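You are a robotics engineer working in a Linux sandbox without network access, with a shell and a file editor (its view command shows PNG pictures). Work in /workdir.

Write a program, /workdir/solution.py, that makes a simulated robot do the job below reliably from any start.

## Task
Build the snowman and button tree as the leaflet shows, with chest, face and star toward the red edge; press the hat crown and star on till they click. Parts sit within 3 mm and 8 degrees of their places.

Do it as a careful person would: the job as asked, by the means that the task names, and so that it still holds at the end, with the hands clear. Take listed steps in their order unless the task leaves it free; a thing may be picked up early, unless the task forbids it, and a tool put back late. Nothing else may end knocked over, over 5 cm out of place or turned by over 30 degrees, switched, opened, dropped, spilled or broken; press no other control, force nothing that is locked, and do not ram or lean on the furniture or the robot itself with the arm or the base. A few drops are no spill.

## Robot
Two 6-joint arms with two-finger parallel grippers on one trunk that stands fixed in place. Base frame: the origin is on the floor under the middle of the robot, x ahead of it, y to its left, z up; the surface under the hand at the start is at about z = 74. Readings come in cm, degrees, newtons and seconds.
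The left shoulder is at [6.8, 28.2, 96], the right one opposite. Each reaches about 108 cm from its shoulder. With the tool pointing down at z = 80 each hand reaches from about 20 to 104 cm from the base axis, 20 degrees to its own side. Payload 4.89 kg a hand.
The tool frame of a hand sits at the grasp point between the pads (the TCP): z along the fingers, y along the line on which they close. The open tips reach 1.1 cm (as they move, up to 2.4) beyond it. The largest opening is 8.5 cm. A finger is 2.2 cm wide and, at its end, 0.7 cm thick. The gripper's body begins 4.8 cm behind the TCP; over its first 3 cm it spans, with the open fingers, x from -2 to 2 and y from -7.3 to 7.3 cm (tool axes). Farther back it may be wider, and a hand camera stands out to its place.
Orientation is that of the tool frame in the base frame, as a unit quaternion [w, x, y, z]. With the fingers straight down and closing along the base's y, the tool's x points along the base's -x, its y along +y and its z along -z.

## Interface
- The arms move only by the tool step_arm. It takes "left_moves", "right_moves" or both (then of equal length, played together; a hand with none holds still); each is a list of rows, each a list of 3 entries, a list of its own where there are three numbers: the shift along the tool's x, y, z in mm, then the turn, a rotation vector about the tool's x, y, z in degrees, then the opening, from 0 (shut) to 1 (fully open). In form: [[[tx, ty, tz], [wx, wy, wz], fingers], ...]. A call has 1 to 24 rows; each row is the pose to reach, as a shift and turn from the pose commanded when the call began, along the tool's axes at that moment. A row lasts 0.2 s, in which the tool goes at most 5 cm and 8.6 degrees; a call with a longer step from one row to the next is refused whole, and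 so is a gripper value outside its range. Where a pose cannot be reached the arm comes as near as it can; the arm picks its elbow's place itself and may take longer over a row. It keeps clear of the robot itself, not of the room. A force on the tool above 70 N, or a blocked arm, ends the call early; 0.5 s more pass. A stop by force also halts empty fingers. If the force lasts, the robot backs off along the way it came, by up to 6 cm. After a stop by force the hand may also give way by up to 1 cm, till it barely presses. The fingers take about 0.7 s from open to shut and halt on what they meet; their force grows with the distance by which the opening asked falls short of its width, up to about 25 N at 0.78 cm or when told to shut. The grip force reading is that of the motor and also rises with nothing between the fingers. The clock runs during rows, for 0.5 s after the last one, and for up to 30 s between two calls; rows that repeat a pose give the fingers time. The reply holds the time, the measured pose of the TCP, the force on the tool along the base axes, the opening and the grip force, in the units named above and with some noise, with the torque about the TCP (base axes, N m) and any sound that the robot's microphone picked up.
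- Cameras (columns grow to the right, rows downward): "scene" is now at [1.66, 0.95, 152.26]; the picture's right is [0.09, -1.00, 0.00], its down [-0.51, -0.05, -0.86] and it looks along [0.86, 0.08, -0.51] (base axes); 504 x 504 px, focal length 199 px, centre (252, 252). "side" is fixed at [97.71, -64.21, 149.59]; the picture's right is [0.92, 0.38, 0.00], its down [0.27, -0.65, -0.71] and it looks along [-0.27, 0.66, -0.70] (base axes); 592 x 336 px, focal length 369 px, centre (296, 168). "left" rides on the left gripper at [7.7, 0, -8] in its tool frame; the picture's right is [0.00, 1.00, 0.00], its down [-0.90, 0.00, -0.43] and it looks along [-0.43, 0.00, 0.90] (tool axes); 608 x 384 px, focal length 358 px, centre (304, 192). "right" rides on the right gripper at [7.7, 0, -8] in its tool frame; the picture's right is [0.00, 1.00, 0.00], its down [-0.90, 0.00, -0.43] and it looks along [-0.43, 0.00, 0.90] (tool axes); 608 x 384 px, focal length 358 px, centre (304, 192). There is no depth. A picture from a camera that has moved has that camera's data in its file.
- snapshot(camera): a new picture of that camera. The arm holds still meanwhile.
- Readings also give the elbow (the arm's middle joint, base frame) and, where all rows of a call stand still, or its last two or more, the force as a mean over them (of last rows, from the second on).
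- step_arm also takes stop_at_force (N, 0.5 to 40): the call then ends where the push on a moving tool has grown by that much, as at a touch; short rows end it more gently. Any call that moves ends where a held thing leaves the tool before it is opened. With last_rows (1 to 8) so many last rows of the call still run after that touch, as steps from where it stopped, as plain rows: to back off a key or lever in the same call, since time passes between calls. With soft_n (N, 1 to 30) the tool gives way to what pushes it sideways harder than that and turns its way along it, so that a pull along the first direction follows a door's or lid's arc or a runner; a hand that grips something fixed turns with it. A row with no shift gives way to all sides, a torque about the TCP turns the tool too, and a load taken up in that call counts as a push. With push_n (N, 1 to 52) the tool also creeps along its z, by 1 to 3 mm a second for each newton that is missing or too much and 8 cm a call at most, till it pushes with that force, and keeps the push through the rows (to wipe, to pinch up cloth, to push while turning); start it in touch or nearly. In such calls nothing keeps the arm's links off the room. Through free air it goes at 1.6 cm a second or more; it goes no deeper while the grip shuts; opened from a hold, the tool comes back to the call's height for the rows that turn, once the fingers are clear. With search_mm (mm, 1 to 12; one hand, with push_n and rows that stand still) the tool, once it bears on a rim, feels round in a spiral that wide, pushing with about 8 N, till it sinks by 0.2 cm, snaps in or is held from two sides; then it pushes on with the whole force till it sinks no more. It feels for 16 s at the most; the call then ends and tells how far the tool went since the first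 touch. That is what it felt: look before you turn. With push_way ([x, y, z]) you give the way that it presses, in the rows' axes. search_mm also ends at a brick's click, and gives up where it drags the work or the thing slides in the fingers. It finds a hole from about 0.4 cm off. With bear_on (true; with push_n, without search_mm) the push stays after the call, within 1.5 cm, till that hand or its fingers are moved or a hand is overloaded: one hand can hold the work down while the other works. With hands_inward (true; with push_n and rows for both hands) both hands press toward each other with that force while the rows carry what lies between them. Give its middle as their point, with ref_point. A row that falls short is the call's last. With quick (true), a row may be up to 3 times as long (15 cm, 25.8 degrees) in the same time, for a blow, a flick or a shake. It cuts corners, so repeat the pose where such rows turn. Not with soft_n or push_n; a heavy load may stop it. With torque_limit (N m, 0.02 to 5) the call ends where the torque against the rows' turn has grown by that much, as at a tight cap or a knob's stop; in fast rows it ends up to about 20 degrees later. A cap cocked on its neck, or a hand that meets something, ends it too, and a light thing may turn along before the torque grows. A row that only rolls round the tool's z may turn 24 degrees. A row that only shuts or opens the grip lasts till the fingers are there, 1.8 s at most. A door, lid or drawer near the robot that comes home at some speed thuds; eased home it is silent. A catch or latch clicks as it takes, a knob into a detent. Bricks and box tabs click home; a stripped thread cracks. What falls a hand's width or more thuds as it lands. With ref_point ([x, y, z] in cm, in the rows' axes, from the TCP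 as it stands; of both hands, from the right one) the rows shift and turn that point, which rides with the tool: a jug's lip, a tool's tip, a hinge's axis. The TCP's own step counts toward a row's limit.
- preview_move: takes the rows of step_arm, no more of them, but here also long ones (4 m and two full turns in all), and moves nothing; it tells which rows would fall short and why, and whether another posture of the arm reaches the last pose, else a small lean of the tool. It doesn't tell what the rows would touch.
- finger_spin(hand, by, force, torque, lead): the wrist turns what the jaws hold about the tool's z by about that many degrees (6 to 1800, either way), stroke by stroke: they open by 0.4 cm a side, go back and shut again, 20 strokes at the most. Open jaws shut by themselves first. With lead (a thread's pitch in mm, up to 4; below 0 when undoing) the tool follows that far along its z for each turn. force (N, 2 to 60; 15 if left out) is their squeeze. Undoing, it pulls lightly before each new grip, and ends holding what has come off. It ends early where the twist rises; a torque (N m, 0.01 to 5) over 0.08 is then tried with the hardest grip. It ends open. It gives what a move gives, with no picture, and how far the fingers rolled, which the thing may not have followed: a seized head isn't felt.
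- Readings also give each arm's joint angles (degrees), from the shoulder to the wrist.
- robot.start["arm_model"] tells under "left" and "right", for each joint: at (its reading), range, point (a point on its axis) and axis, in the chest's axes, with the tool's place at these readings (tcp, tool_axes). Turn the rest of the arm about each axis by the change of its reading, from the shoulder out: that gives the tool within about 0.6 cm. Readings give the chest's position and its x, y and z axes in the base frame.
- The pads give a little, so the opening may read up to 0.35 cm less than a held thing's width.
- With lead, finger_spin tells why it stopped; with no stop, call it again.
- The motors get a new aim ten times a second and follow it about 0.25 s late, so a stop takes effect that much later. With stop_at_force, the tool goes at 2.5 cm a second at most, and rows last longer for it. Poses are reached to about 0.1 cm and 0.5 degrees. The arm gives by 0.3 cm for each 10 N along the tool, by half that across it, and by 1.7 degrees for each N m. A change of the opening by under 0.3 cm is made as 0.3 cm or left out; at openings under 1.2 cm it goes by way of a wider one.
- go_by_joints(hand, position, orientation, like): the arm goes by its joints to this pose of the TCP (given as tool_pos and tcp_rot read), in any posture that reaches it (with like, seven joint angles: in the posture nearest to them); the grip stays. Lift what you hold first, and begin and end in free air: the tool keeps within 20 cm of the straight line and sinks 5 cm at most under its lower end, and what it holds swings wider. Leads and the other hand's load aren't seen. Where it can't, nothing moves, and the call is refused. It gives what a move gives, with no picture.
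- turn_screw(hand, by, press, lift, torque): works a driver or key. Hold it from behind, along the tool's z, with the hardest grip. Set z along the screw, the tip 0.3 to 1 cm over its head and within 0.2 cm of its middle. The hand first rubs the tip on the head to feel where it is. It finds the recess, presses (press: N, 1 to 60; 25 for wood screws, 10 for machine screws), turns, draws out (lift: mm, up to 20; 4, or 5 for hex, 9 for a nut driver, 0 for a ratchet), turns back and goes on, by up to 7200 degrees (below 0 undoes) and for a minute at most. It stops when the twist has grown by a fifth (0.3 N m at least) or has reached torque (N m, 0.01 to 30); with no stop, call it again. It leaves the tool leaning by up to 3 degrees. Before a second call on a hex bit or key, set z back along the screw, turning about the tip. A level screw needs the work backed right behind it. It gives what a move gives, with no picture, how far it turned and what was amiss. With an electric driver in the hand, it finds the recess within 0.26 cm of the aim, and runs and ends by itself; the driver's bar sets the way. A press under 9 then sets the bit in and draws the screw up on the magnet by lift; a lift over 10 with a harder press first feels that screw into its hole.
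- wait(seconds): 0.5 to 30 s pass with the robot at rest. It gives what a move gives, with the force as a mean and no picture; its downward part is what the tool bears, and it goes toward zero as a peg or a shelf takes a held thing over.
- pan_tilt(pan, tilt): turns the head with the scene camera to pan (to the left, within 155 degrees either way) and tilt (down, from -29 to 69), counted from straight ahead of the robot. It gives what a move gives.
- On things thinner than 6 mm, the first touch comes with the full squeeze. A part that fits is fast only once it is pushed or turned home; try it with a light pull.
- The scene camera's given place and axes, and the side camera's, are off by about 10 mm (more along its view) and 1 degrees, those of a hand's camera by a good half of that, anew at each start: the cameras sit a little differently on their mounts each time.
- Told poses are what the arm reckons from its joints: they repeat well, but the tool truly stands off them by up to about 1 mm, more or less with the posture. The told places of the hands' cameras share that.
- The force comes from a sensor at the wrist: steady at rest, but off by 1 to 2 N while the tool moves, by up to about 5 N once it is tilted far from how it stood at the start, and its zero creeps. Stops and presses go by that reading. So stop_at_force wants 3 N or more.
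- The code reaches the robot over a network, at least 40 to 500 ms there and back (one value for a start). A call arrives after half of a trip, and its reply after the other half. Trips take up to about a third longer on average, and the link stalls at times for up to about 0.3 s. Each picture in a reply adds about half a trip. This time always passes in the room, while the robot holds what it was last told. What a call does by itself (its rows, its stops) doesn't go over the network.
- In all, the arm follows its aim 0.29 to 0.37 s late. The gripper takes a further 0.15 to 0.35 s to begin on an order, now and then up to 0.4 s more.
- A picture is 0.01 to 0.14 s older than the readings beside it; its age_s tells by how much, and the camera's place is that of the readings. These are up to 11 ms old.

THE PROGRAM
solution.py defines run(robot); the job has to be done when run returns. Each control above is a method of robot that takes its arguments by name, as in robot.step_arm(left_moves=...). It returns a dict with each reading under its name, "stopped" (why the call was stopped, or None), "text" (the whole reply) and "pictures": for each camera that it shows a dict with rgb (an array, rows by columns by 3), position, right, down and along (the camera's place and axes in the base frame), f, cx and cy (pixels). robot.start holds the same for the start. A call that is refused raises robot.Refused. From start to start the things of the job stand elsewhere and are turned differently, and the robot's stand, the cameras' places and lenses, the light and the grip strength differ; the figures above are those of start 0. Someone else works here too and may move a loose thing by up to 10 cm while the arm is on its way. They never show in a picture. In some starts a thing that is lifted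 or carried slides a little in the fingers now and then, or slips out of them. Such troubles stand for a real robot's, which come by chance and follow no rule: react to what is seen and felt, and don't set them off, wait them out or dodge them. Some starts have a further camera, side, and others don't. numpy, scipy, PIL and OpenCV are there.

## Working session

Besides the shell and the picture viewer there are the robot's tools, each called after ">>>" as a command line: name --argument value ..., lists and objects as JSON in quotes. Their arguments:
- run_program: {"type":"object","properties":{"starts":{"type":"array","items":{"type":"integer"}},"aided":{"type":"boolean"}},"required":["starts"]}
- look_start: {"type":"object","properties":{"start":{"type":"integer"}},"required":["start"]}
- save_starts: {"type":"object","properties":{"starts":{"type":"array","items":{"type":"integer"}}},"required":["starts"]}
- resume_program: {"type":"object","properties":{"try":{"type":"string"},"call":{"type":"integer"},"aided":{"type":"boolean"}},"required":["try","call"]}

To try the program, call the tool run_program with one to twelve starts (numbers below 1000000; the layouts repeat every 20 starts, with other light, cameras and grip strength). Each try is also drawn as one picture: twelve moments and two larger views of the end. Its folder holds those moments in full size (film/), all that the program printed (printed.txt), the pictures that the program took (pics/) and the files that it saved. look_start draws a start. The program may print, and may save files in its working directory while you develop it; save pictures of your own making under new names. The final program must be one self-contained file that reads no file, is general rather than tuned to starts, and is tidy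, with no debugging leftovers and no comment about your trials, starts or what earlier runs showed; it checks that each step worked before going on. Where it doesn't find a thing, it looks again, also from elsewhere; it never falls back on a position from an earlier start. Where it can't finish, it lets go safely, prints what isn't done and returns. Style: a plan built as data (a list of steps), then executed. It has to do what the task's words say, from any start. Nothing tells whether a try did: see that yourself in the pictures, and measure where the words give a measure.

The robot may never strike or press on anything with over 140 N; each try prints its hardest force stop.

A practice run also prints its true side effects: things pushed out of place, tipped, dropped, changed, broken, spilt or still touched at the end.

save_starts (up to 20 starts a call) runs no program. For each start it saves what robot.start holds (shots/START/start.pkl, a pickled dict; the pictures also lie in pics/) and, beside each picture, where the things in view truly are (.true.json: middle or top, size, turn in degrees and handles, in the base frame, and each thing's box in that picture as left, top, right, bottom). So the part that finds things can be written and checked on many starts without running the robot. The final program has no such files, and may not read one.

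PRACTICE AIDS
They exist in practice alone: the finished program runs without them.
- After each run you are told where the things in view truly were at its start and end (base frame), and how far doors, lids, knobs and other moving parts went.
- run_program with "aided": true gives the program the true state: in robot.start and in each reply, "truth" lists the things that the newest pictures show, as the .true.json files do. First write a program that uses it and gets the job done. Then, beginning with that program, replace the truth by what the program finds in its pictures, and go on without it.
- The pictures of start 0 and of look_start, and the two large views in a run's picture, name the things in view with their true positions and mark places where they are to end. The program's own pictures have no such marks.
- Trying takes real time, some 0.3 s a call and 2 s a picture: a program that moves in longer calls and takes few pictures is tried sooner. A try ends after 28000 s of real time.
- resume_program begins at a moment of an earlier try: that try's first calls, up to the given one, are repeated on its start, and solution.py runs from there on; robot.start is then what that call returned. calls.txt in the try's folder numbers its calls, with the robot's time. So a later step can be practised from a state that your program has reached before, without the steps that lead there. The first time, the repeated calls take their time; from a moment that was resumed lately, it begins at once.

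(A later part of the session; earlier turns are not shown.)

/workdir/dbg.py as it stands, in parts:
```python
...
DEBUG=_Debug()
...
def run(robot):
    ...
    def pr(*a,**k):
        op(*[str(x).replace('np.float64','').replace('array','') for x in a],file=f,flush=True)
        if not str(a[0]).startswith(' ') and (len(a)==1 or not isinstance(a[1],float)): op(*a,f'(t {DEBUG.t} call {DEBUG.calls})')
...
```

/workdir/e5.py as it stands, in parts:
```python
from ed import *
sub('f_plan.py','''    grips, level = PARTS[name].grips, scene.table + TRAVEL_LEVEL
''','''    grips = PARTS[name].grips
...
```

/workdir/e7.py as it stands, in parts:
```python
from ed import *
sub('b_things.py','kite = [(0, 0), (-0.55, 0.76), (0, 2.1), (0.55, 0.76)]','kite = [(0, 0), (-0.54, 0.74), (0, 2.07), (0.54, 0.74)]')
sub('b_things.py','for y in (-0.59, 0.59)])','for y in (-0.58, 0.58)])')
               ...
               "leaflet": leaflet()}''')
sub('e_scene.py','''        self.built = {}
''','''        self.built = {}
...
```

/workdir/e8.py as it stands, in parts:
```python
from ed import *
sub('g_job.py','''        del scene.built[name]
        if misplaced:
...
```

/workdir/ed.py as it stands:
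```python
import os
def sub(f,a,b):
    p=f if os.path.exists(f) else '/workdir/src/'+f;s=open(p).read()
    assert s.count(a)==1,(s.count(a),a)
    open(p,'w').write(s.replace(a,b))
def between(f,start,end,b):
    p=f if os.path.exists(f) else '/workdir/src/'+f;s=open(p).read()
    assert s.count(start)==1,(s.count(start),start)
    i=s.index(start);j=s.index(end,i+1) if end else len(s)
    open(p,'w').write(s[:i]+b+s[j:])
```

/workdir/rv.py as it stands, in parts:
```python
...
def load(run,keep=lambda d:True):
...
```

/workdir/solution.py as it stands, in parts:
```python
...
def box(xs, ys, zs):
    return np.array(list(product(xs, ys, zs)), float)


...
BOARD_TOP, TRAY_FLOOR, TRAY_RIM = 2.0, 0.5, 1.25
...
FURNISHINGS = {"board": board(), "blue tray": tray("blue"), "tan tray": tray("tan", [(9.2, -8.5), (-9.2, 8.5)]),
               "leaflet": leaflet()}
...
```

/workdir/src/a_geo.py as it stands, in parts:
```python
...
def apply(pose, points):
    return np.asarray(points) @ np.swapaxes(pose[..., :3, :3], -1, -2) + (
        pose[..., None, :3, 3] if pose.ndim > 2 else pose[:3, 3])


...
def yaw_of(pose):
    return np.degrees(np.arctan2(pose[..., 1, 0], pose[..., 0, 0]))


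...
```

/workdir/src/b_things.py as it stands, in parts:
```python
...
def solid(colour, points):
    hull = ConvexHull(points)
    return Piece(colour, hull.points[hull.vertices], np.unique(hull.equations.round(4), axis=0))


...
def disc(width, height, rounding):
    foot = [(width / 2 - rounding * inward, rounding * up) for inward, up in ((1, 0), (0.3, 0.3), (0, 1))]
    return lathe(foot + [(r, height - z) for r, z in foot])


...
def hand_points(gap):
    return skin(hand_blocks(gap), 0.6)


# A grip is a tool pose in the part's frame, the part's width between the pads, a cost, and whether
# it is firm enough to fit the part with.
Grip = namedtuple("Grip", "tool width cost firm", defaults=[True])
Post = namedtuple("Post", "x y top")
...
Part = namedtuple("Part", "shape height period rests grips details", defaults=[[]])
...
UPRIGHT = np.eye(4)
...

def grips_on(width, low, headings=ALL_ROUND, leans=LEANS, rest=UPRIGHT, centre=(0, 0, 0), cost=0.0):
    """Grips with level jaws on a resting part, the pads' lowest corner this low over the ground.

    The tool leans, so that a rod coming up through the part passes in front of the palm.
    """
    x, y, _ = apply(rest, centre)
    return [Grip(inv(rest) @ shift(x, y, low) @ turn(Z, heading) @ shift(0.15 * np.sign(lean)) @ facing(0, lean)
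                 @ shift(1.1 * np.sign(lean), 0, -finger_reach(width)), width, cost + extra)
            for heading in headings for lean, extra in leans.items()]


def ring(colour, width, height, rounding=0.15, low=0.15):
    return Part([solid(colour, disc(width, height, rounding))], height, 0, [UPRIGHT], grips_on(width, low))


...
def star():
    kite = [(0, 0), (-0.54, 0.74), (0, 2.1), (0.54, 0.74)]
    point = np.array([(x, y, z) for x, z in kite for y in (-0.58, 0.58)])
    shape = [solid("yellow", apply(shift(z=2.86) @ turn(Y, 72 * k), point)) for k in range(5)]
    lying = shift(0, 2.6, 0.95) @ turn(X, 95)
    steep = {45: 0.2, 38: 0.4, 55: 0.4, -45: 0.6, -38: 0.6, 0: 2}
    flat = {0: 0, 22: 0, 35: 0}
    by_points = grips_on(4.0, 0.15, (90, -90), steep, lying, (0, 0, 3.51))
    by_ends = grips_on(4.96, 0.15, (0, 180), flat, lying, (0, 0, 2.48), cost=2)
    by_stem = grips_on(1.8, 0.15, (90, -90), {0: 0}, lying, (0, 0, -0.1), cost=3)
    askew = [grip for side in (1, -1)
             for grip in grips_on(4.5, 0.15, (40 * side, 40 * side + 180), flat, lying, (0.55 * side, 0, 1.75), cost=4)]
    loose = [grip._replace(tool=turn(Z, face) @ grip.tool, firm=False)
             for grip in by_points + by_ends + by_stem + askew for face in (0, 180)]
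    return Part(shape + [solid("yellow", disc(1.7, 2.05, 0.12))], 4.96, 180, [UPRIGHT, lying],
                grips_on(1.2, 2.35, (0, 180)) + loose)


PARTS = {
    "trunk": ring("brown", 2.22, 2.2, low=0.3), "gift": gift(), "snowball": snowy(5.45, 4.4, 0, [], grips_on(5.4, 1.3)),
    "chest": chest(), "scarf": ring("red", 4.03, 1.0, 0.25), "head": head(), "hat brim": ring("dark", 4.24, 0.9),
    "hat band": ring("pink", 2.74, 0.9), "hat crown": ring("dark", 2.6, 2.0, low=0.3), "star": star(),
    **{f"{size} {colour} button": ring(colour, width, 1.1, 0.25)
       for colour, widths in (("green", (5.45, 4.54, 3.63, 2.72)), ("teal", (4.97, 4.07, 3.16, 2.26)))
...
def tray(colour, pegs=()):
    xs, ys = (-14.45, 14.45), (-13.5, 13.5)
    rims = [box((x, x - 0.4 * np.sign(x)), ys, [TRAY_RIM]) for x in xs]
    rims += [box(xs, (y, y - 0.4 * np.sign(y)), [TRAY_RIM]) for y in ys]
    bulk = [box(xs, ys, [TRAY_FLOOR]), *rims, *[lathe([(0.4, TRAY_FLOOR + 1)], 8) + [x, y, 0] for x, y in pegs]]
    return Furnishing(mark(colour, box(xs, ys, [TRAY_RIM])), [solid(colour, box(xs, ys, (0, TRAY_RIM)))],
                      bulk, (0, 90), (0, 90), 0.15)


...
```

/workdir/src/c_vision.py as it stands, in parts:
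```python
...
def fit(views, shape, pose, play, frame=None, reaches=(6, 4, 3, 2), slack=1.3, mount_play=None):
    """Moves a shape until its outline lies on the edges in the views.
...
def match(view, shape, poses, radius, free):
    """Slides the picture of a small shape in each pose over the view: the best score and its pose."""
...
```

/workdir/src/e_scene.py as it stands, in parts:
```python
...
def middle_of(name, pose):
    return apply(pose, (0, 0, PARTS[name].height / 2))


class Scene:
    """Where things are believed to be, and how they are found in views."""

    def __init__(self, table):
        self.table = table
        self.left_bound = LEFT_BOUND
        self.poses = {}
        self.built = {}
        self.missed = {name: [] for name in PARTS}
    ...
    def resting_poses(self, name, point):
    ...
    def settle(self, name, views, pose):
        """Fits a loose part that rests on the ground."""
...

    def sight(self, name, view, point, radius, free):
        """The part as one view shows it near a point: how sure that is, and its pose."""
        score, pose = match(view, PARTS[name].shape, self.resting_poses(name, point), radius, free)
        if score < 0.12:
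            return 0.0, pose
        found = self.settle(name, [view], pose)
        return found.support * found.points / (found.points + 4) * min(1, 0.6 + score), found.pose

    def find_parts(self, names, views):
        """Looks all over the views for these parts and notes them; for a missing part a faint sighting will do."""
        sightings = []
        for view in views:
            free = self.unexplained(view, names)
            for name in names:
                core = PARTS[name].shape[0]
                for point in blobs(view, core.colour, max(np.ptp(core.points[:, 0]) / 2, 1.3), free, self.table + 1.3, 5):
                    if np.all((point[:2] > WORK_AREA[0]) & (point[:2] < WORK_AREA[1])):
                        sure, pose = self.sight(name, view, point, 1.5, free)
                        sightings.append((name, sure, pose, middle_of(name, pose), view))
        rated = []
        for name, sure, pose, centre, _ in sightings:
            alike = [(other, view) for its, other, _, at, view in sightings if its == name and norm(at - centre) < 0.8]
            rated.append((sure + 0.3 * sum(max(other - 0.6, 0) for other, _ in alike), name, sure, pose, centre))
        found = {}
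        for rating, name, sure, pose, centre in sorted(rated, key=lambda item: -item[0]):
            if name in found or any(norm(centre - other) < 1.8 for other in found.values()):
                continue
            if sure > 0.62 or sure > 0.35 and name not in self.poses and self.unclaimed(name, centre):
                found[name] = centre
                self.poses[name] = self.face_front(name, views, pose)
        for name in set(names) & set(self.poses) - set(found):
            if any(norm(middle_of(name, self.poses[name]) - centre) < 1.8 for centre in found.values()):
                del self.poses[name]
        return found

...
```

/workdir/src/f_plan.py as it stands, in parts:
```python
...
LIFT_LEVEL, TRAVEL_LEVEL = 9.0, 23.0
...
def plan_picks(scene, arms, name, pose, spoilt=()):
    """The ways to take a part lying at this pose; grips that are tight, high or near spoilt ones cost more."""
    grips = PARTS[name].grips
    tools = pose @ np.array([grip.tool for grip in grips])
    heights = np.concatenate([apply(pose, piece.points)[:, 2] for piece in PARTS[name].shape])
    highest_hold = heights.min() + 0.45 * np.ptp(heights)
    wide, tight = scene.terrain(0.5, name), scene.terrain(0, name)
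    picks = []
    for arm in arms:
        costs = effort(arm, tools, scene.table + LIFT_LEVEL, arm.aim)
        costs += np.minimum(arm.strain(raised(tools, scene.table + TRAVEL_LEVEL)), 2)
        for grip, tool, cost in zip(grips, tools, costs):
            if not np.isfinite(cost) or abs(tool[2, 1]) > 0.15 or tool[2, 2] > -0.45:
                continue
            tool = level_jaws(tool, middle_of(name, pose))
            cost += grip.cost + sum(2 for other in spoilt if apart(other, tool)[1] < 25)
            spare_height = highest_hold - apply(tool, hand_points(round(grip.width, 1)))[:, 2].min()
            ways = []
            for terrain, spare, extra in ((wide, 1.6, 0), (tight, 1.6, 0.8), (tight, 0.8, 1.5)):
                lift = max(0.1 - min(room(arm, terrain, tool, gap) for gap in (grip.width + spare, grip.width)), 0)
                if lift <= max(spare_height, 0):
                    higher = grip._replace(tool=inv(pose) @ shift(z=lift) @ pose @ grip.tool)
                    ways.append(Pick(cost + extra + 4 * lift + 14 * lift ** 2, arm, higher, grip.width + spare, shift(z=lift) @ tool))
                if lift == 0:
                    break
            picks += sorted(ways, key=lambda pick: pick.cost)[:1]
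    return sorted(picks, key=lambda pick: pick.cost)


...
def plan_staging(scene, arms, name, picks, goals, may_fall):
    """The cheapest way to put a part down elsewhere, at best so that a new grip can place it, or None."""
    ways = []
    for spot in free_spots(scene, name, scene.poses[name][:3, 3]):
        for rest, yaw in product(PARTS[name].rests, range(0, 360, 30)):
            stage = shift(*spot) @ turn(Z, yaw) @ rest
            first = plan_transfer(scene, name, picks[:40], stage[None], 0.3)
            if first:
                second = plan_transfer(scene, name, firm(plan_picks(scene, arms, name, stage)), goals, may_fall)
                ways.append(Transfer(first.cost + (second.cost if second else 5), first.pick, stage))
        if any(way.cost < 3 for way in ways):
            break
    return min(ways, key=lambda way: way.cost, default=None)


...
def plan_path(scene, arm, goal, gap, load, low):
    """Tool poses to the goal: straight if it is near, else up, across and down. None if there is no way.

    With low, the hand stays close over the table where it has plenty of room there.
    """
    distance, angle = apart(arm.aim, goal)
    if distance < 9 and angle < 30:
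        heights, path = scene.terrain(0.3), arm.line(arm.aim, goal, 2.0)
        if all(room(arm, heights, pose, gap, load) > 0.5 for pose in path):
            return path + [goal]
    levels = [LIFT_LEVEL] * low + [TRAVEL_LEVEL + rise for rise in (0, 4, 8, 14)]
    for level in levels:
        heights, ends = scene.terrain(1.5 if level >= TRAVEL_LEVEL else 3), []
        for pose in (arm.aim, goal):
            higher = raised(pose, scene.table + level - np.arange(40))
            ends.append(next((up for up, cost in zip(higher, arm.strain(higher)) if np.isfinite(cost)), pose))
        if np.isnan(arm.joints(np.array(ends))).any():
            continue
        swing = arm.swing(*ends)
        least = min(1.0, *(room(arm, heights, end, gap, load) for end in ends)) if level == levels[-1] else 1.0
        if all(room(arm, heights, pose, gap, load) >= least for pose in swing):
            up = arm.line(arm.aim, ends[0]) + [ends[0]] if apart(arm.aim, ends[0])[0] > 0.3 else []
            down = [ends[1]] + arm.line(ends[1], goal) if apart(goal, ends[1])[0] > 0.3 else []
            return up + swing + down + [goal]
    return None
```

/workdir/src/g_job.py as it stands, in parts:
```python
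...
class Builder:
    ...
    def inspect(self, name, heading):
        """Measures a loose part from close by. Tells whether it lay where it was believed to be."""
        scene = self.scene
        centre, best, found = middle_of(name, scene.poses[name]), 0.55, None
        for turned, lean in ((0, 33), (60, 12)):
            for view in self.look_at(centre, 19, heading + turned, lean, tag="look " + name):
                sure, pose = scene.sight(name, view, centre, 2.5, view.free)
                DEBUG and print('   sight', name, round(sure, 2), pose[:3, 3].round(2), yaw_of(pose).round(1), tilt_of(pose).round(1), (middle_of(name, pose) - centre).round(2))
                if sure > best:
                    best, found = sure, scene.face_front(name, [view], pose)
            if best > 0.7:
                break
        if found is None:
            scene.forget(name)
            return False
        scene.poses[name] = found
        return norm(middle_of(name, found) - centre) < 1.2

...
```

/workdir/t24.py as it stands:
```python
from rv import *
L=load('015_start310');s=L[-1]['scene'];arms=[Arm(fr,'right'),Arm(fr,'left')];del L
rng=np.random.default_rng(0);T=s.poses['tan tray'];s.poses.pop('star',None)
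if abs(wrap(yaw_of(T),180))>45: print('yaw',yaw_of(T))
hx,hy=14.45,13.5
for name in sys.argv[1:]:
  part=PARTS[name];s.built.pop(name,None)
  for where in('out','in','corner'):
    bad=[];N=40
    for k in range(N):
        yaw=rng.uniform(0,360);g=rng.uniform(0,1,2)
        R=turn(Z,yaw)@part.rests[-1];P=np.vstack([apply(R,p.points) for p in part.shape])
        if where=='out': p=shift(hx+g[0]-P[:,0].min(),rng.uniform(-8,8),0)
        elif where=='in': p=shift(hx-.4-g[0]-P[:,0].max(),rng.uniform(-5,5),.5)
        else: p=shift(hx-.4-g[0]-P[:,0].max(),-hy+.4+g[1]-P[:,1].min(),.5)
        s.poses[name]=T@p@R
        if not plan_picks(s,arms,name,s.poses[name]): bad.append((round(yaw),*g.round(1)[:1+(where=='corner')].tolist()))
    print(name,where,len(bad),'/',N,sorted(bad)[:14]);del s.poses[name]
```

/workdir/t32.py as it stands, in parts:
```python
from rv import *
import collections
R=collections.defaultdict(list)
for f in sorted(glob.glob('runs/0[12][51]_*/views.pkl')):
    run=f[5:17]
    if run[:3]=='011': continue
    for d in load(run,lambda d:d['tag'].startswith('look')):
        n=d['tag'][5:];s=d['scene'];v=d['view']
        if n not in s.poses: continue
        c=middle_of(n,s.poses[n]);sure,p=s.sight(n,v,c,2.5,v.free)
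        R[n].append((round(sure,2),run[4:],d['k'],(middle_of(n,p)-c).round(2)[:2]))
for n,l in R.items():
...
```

```bash
cd /workdir && python - <<'E'
from ed import *
sub('b_things.py','''# A grip is a tool pose in the part's frame, the part's width between the pads, a cost, and whether
# it is firm enough to fit the part with.
Grip = namedtuple("Grip", "tool width cost firm", defaults=[True])''','''# A grip is a tool pose in the part's frame, the part's width between the pads, a cost, how much
# higher it may be taken, and whether it is firm enough to fit the part with.
Grip = namedtuple("Grip", "tool width cost leeway firm", defaults=[True])''')
sub('b_things.py','centre=(0, 0, 0), cost=0.0):','centre=(0, 0, 0), cost=0.0, leeway=0.7):')
sub('b_things.py','width, cost + extra)','width, cost + extra, leeway)')
sub('b_things.py','''    return Part([solid(colour, disc(width, height, rounding))], height, 0, [UPRIGHT], grips_on(width, low))''','''    grips = grips_on(width, low, leeway=0.5 * height - low)
    return Part([solid(colour, disc(width, height, rounding))], height, 0, [UPRIGHT], grips)''')
sub('b_things.py','steep, lying, (0, 0, 3.51))','steep, lying, (0, 0, 3.51), leeway=0.3)')
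sub('f_plan.py','''    heights = np.concatenate([apply(pose, piece.points)[:, 2] for piece in PARTS[name].shape])
    highest_hold = heights.min() + 0.45 * np.ptp(heights)
''','')
sub('f_plan.py','''            spare_height = highest_hold - apply(tool, hand_points(round(grip.width, 1)))[:, 2].min()
''','')
sub('f_plan.py','if lift <= max(spare_height, 0):','if lift <= grip.leeway:')
sub('f_plan.py','levels = [LIFT_LEVEL] * low + [TRAVEL_LEVEL + rise for rise in (0, 4, 8, 14)]','levels = [LIFT_LEVEL, LIFT_LEVEL + 5] * low + [TRAVEL_LEVEL + rise for rise in (0, 4, 8, 14)]')
sub('f_plan.py','second.cost if second else 5','second.cost if second else 4.5')
E
python t38.py; python t24.py star "small teal button" "widest green button"; python t32.py 2>&1 | sed 's/np.float64//g; s/[()]//g'
```

```text
015_start301 3.6s cost 0.9 pick 0.3 right w4.0 low 0.26 top 88 stage [ 59. -25.  74.] tilt 0
015_start302 3.2s cost 2.7 pick 1.2 right w4.0 low 0.67 top 83 stage [ 60. -33.  74.] tilt 0
015_start303 5.7s cost 5.1 pick 0.4 right w4.0 low 0.59 top 83 stage [ 66. -20.  75.] tilt 95
015_start304 3.8s cost 1.3 pick 0.3 right w4.0 low 0.31 top 97 stage [ 59. -27.  74.] tilt 0
015_start305 0.1s cost 0.3 pick 0.0 right w1.2 low 2.49 
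015_start307 8.7s cost 4.7 pick 3.7 right w4.0 low 0.40 top 83 stage [ 66. -27.  74.] tilt 0
015_start313 3.6s cost 2.2 pick 0.2 right w4.0 low 0.27 top 88 stage [ 59. -19.  74.] tilt 0
015_start315 3.3s cost 1.2 pick 0.4 right w4.0 low 0.25 top 88 stage [ 66. -30.  74.] tilt 0
015_start318 4.5s cost 7.7 pick 3.1 right w4.96 low 0.13 top 83 stage [ 67. -40.  75.] tilt 95
015_start319 3.2s cost 5.4 pick 0.6 right w4.0 low 0.47 top 83 stage [ 63. -25.  75.] tilt 95
021_start400 5.2s cost 6.8 pick 2.0 right w4.96 low 0.13 top 83 stage [ 72. -17.  75.] tilt 95
021_start406 2.8s cost 2.5 pick 1.0 right w4.0 low 0.22 top 88 stage [ 59. -32.  74.] tilt 0
021_start408 2.5s cost 1.8 pick 0.6 right w4.0 low 0.21 top 88 stage [ 59. -34.  74.] tilt 0
021_start409 6.6s cost 4.2 pick 2.6 right w4.0 low 0.23 top 97 stage [ 61. -25.  74.] tilt 0
021_start412 1.6s cost 1.2 pick 0.2 right w4.0 low 0.21 top 88 stage [ 59. -31.  74.] tilt 0
021_start413 1.9s cost 3.0 pick 0.2 right w4.0 low 0.23 top 88 stage [ 58. -27.  74.] tilt 0
021_start414 2.0s cost 2.4 pick 1.0 right w4.0 low 0.25 top 88 stage [ 59. -25.  74.] tilt 0
021_start416 5.9s cost 7.4 pick 2.8 right w4.96 low 0.08 top 83 stage [ 59. -18.  75.] tilt 95
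021_start417 5.4s cost 7.1 pick 2.4 right w4.0 low 0.23 top 83 stage [ 64. -31.  75.] tilt 95
021_start418 5.2s cost 7.7 pick 3.1 right w4.96 low 0.10 top 83 stage [ 67. -40.  75.] tilt 95
star out 0 / 40 []
star in 0 / 40 []
star corner 0 / 40 []
small teal button out 1 / 40 [(322, 0.0)]
small teal button in 0 / 40 []
small teal button corner 4 / 40 [(127, 0.4, 0.3), (205, 0.7, 0.2), (297, 0.6, 0.2), (310, 0.5, 0.4)]
widest green button out 0 / 40 []
widest green button in 0 / 40 []
widest green button corner 0 / 40 []
trunk 0.9 [0.0, '400', 18, 0.0, '400', 19, 0.0, '414', 20, 0.0, '414', 21]
gift 0.9 []
snowball 0.96 []
chest 0.95 [0.0, '319', 31, 0.0, '319', 32, 0.25, '406', 37, 0.59, '406', 38]
scarf 0.95 []
head 0.93 [0.0, '303', 41, 0.2, '303', 42, 0.32, '408', 48, 0.73, '408', 49]
hat brim 0.95 [0.0, '316', 45, 0.0, '316', 46]
hat band 0.93 [0.0, '412', 49, 0.0, '412', 50]
hat crown 0.91 []
widest green button 0.96 [0.0, '418', 58, 0.0, '418', 59]
widest teal button 0.95 [0.0, '408', 69, 0.0, '408', 70]
large green button 0.96 []
large teal button 0.93 []
medium green button 0.945 [0.0, '302', 74, 0.0, '302', 75]
medium teal button 0.835 [0.0, '301', 77, 0.0, '301', 78, 0.0, '318', 79, 0.0, '318', 80, 0.0, '406', 85, 0.0, '406', 86, 0.59, '406', 88, 0.65, '414', 81, 0.67, '313', 85, 0.68, '310', 78, 0.69, '417', 76]
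small green button 0.93 []
small teal button 0.915 [0.0, '417', 87, 0.0, '417', 88, 0.73, '304', 84]
star 0.89 [0.0, '418', 96, 0.0, '418', 97, 0.73, '412', 99, 0.73, '416', 91]
```

```bash
cd /workdir && cat > t39.py <<'E'
from rv import *
for f in sorted(glob.glob('runs/0[12][51]_*/views.pkl')):
    run=f[5:17]
    L=load(run,lambda d:d['k']<19)
    if len(L)<19 or 'trunk' not in L[-1]['scene'].poses: continue
    s=L[-1]['scene'];V=[d['view'] for d in L[:18]];o=run
    for name,c in(('tan tray','tan'),('blue tray','blue')):
        P=s.poses[name];res=[]
        for hx in np.arange(13,15.6,.5):
            for hy in np.arange(13,15.6,.5):
                F=fit(V[::2],[solid(c,box((-hx,hx),(-hy,hy),(0,TRAY_RIM)))],P,[1,1,0,0,0,3],reaches=(7,4,3),slack=1.5);res.append((F.support,hx,hy))
        F=fit(V[::2],FURNISHINGS[name].shape,P,[1,1,0,0,0,3],reaches=(7,4,3),slack=1.5)
        o+=f" | {name} yaw {yaw_of(P):.0f} now {F.support:.2f} best {np.array(max(res))}"
    print(o,flush=True)
E
python t39.py
```

```text
015_start301 | tan tray yaw -0 now 0.86 best [ 0.83 14.5  13.5 ] | blue tray yaw 2 now 0.90 best [ 0.88 14.5  13.5 ]
015_start302 | tan tray yaw 2 now 0.83 best [ 0.85 14.5  13.5 ] | blue tray yaw -1 now 0.78 best [ 0.76 14.5  13.  ]
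015_start303 | tan tray yaw 172 now 0.89 best [ 0.9 14.5 13.5] | blue tray yaw -0 now 0.81 best [ 0.83 14.5  13.  ]
015_start304 | tan tray yaw -8 now 0.85 best [ 0.84 14.5  13.5 ] | blue tray yaw 4 now 0.93 best [ 0.93 14.5  13.5 ]
015_start305 | tan tray yaw 0 now 0.94 best [ 0.93 14.5  13.5 ] | blue tray yaw -3 now 0.78 best [ 0.8 14.5 13. ]
015_start307 | tan tray yaw 0 now 0.81 best [ 0.8 14.5 13. ] | blue tray yaw 174 now 0.73 best [ 0.79 14.5  13.  ]
015_start310 | tan tray yaw 12 now 0.92 best [ 0.9 14.5 13.5] | blue tray yaw 172 now 0.82 best [ 0.81 14.5  13.  ]
015_start315 | tan tray yaw -0 now 0.90 best [ 0.89 14.5  13.5 ] | blue tray yaw -3 now 0.79 best [ 0.78 14.5  13.  ]
015_start316 | tan tray yaw 4 now 0.75 best [ 0.74 14.5  13.5 ] | blue tray yaw -2 now 0.96 best [ 0.91 14.5  13.5 ]
015_start318 | tan tray yaw -1 now 0.85 best [ 0.84 14.   13.5 ] | blue tray yaw -5 now 0.95 best [ 0.92 14.5  13.5 ]
015_start319 | tan tray yaw -4 now 0.83 best [ 0.82 14.5  13.5 ] | blue tray yaw -0 now 0.74 best [ 0.8 14.5 13. ]
021_start400 | tan tray yaw -0 now 0.87 best [ 0.86 14.5  13.5 ] | blue tray yaw -0 now 0.84 best [ 0.82 14.5  14.  ]
021_start406 | tan tray yaw -2 now 0.85 best [ 0.84 14.5  13.5 ] | blue tray yaw -0 now 0.92 best [ 0.92 14.5  13.5 ]
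021_start408 | tan tray yaw 0 now 0.93 best [ 0.89 14.5  13.  ] | blue tray yaw 7 now 0.92 best [ 0.9 14.5 13.5]
021_start409 | tan tray yaw -1 now 0.77 best [ 0.82 14.5  13.  ] | blue tray yaw 1 now 0.90 best [ 0.88 14.5  13.5 ]
021_start412 | tan tray yaw -9 now 0.85 best [ 0.81 14.5  13.5 ] | blue tray yaw -3 now 0.92 best [ 0.87 14.5  13.5 ]
021_start413 | tan tray yaw -1 now 0.85 best [ 0.81 14.5  13.5 ] | blue tray yaw -0 now 0.82 best [ 0.83 14.5  13.  ]
021_start414 | tan tray yaw -4 now 0.85 best [ 0.8 14.5 13.5] | blue tray yaw -1 now 0.88 best [ 0.87 14.5  13.5 ]
021_start416 | tan tray yaw 3 now 0.87 best [ 0.84 14.5  13.5 ] | blue tray yaw -2 now 0.93 best [ 0.89 14.5  13.5 ]
021_start417 | tan tray yaw 6 now 0.90 best [ 0.9 14.5 13.5] | blue tray yaw -3 now 0.72 best [ 0.74 14.5  13.  ]
021_start418 | tan tray yaw -1 now 0.90 best [ 0.86 14.5  13.5 ] | blue tray yaw -5 now 0.92 best [ 0.9 14.5 13.5]
```

```bash
cd /workdir && python - <<'E'
from ed import *
sub('b_things.py','(-13.5, 13.5)','(-13.35, 13.35)')
between('e_scene.py','    def sight(self','    def find_parts(','''    def sight(self, name, view, point, radius, free):
        """The part as one view shows it near a point: how sure that is, and its pose."""
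        score, pose = match(view, PARTS[name].shape, self.resting_poses(name, point), radius, free)
        if score < 0.12:
            return 0.0, pose
        found = self.settle(name, [view], pose)
        return sureness(found) * min(1, 0.6 + score), found.pose

''')
sub('e_scene.py','class Scene:','def sureness(found):\n    return found.support * found.points / (found.points + 4)\n\n\nclass Scene:')
sub('g_job.py','''                sure, pose = scene.sight(name, view, centre, 2.5, view.free)
''','''                sure, pose = scene.sight(name, view, centre, 2.5, view.free)
                unmoved = scene.settle(name, [view], scene.poses[name])
                if sureness(unmoved) > sure + 0.1:
                    DEBUG and print('   unmoved', round(sure, 2))
                    sure, pose = sureness(unmoved), unmoved.pose
''')
E
cat > t40.py <<'E'
from rv import *
for f in sorted(glob.glob('runs/0[12][51]_*/views.pkl')):
    run=f[5:17]
    for d in load(run,lambda d:d['tag'].startswith('look')):
        n=d['tag'][5:];s=d['scene'];v=d['view']
        if n not in s.poses: continue
        c=middle_of(n,s.poses[n]);sure,p=s.sight(n,v,c,2.5,v.free);u=s.settle(n,[v],s.poses[n])
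        if sureness(u)>sure+.1: print(run[-3:],d['k'],n,round(sure,2),round(sureness(u),2),end=' | ')
E
python t40.py; sh mk.sh; cat st.py
```

```text
301 77 medium teal button 0.0 0.11 | 301 78 medium teal button 0.0 0.11 | 302 74 medium green button 0.0 0.1 | 302 75 medium green button 0.0 0.12 | 303 41 head 0.0 0.11 | 307 44 hat brim 0.84 0.96 | 307 90 star 0.76 0.88 | 310 46 hat brim 0.77 0.95 | 316 46 hat brim 0.0 0.11 | 316 56 hat crown 0.75 0.85 | 318 79 medium teal button 0.0 0.13 | 318 80 medium teal button 0.0 0.12 | 319 46 hat brim 0.79 0.96 | 400 18 trunk 0.0 0.2 | 400 19 trunk 0.0 0.32 | 406 37 chest 0.25 0.7 | 406 38 chest 0.59 0.77 | 406 88 medium teal button 0.59 0.84 | 408 48 head 0.32 0.89 | 408 49 head 0.73 0.86 | 408 69 widest teal button 0.0 0.12 | 408 70 widest teal button 0.0 0.12 | 412 76 medium green button 0.77 0.94 | 414 20 trunk 0.0 0.13 | 414 21 trunk 0.0 0.15 | 416 63 large green button 0.81 0.95 | 416 71 medium green button 0.81 0.94 | 417 43 hat brim 0.82 0.96 | 417 76 medium teal button 0.69 0.84 | 417 87 small teal button 0.0 0.15 | 417 88 small teal button 0.0 0.17 | 418 58 widest green button 0.0 0.13 | 418 59 widest green button 0.0 0.12 | 418 96 star 0.0 0.14 | 418 97 star 0.0 0.15 | import sys,glob,re
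for f in sorted(sum([glob.glob(f'/workdir/runs/{r}*/dbg.txt') for r in sys.argv[1:]],[])):
    part='';o=[]
    for l in open(f):
        if re.match(r'^[a-z ]+ [0-9.]+$',l): part=''.join(w[:3] for w in l.split()[:-1] if w!='button')
        n=[float(x) for x in re.findall(r'-?\d+\.?\d*',l)]
        if l.startswith('   down True') and n[0]>.36: o.append(f'{part}:catch{n[0]:.1f}/{n[1]:.1f}')
        if l.startswith('   down False') and abs(n[2])+abs(n[3])>1.6: o.append(f'{part}:side{n[2]:.1f},{n[3]:.1f}')
        if l.startswith('   verify') and (n[0]<.7 or abs(n[4])>.4): o.append(f'{part}:ver{n[0]}z{n[4]}')
        if l.startswith('   pregrip') and n[0]<.7: o.append(f'{part}:pre{n[0]}')
        if l.startswith('   sight') and n[0]<.75: o.append(f'{part}:sight{n[0]}')
        if l.startswith('   tip') and (n[0]<.75 or abs(n[2])+abs(n[3])>.1): o.append(f'{part}:tip{n[0]}({n[2]},{n[3]})')
        if l.startswith('   in hand') and (n[0]<.7 or abs(n[2])>.25 or abs(n[12])>.35 or abs(n[14])>5): o.append(f'{part}:hand{n[0]}/{n[8]} x{n[2]} z{n[12]} p{n[14]}')
        if l.startswith('   press'): o.append(f'{part}:press{n[0]:.0f}')
        if l.startswith('   stopped') or l.startswith('   make room'): o.append(part+':'+l.strip()[:70])
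        if 'heard' in l and 'snap' not in l: o.append(part+':'+l.strip()[:40])
    print(f.split('/')[-2][4:],' '.join(o))
```

```bash
cd /workdir && python - <<'E'
from ed import *
sub('st.py',"if l.startswith('   press'):","if l.startswith('   press') and n[0]>30:")
sub('st.py',"abs(n[2])+abs(n[3])>1.6","abs(n[2])+abs(n[3])>3")
sub('st.py',"abs(n[12])>.35 or abs(n[14])>5): o.append(f'{part}:hand{n[0]}/{n[8]} x{n[2]} z{n[12]} p{n[14]}')","n[8]>n[0]+.08): o.append(f'{part}:hand{n[0]}/{n[8]} x{n[2]}/{n[10]} t{n[15]}')")
sub('st.py',"(n[0]<.75 or abs(n[2])+abs(n[3])>.1)","(n[0]<.5 or abs(n[2])+abs(n[3])>.1)")
sub('st.py',"n[0]<.75: o.append(f'{part}:sight","0.3<n[0]<.75: o.append(f'{part}:sight")
sub('st.py',"(n[0]<.7 or abs(n[4])>.4)","(n[0]<.6 or abs(n[4])>.4)")
sub('st.py',"        if 'heard' in l","        if 'trying again' in l or 'Stopped' in l or 'confirm' in l: o.append('<'+l.strip().replace('; trying again','')[:70]+'>')\n        if 'heard' in l")
E
```

```text
(no output)
```

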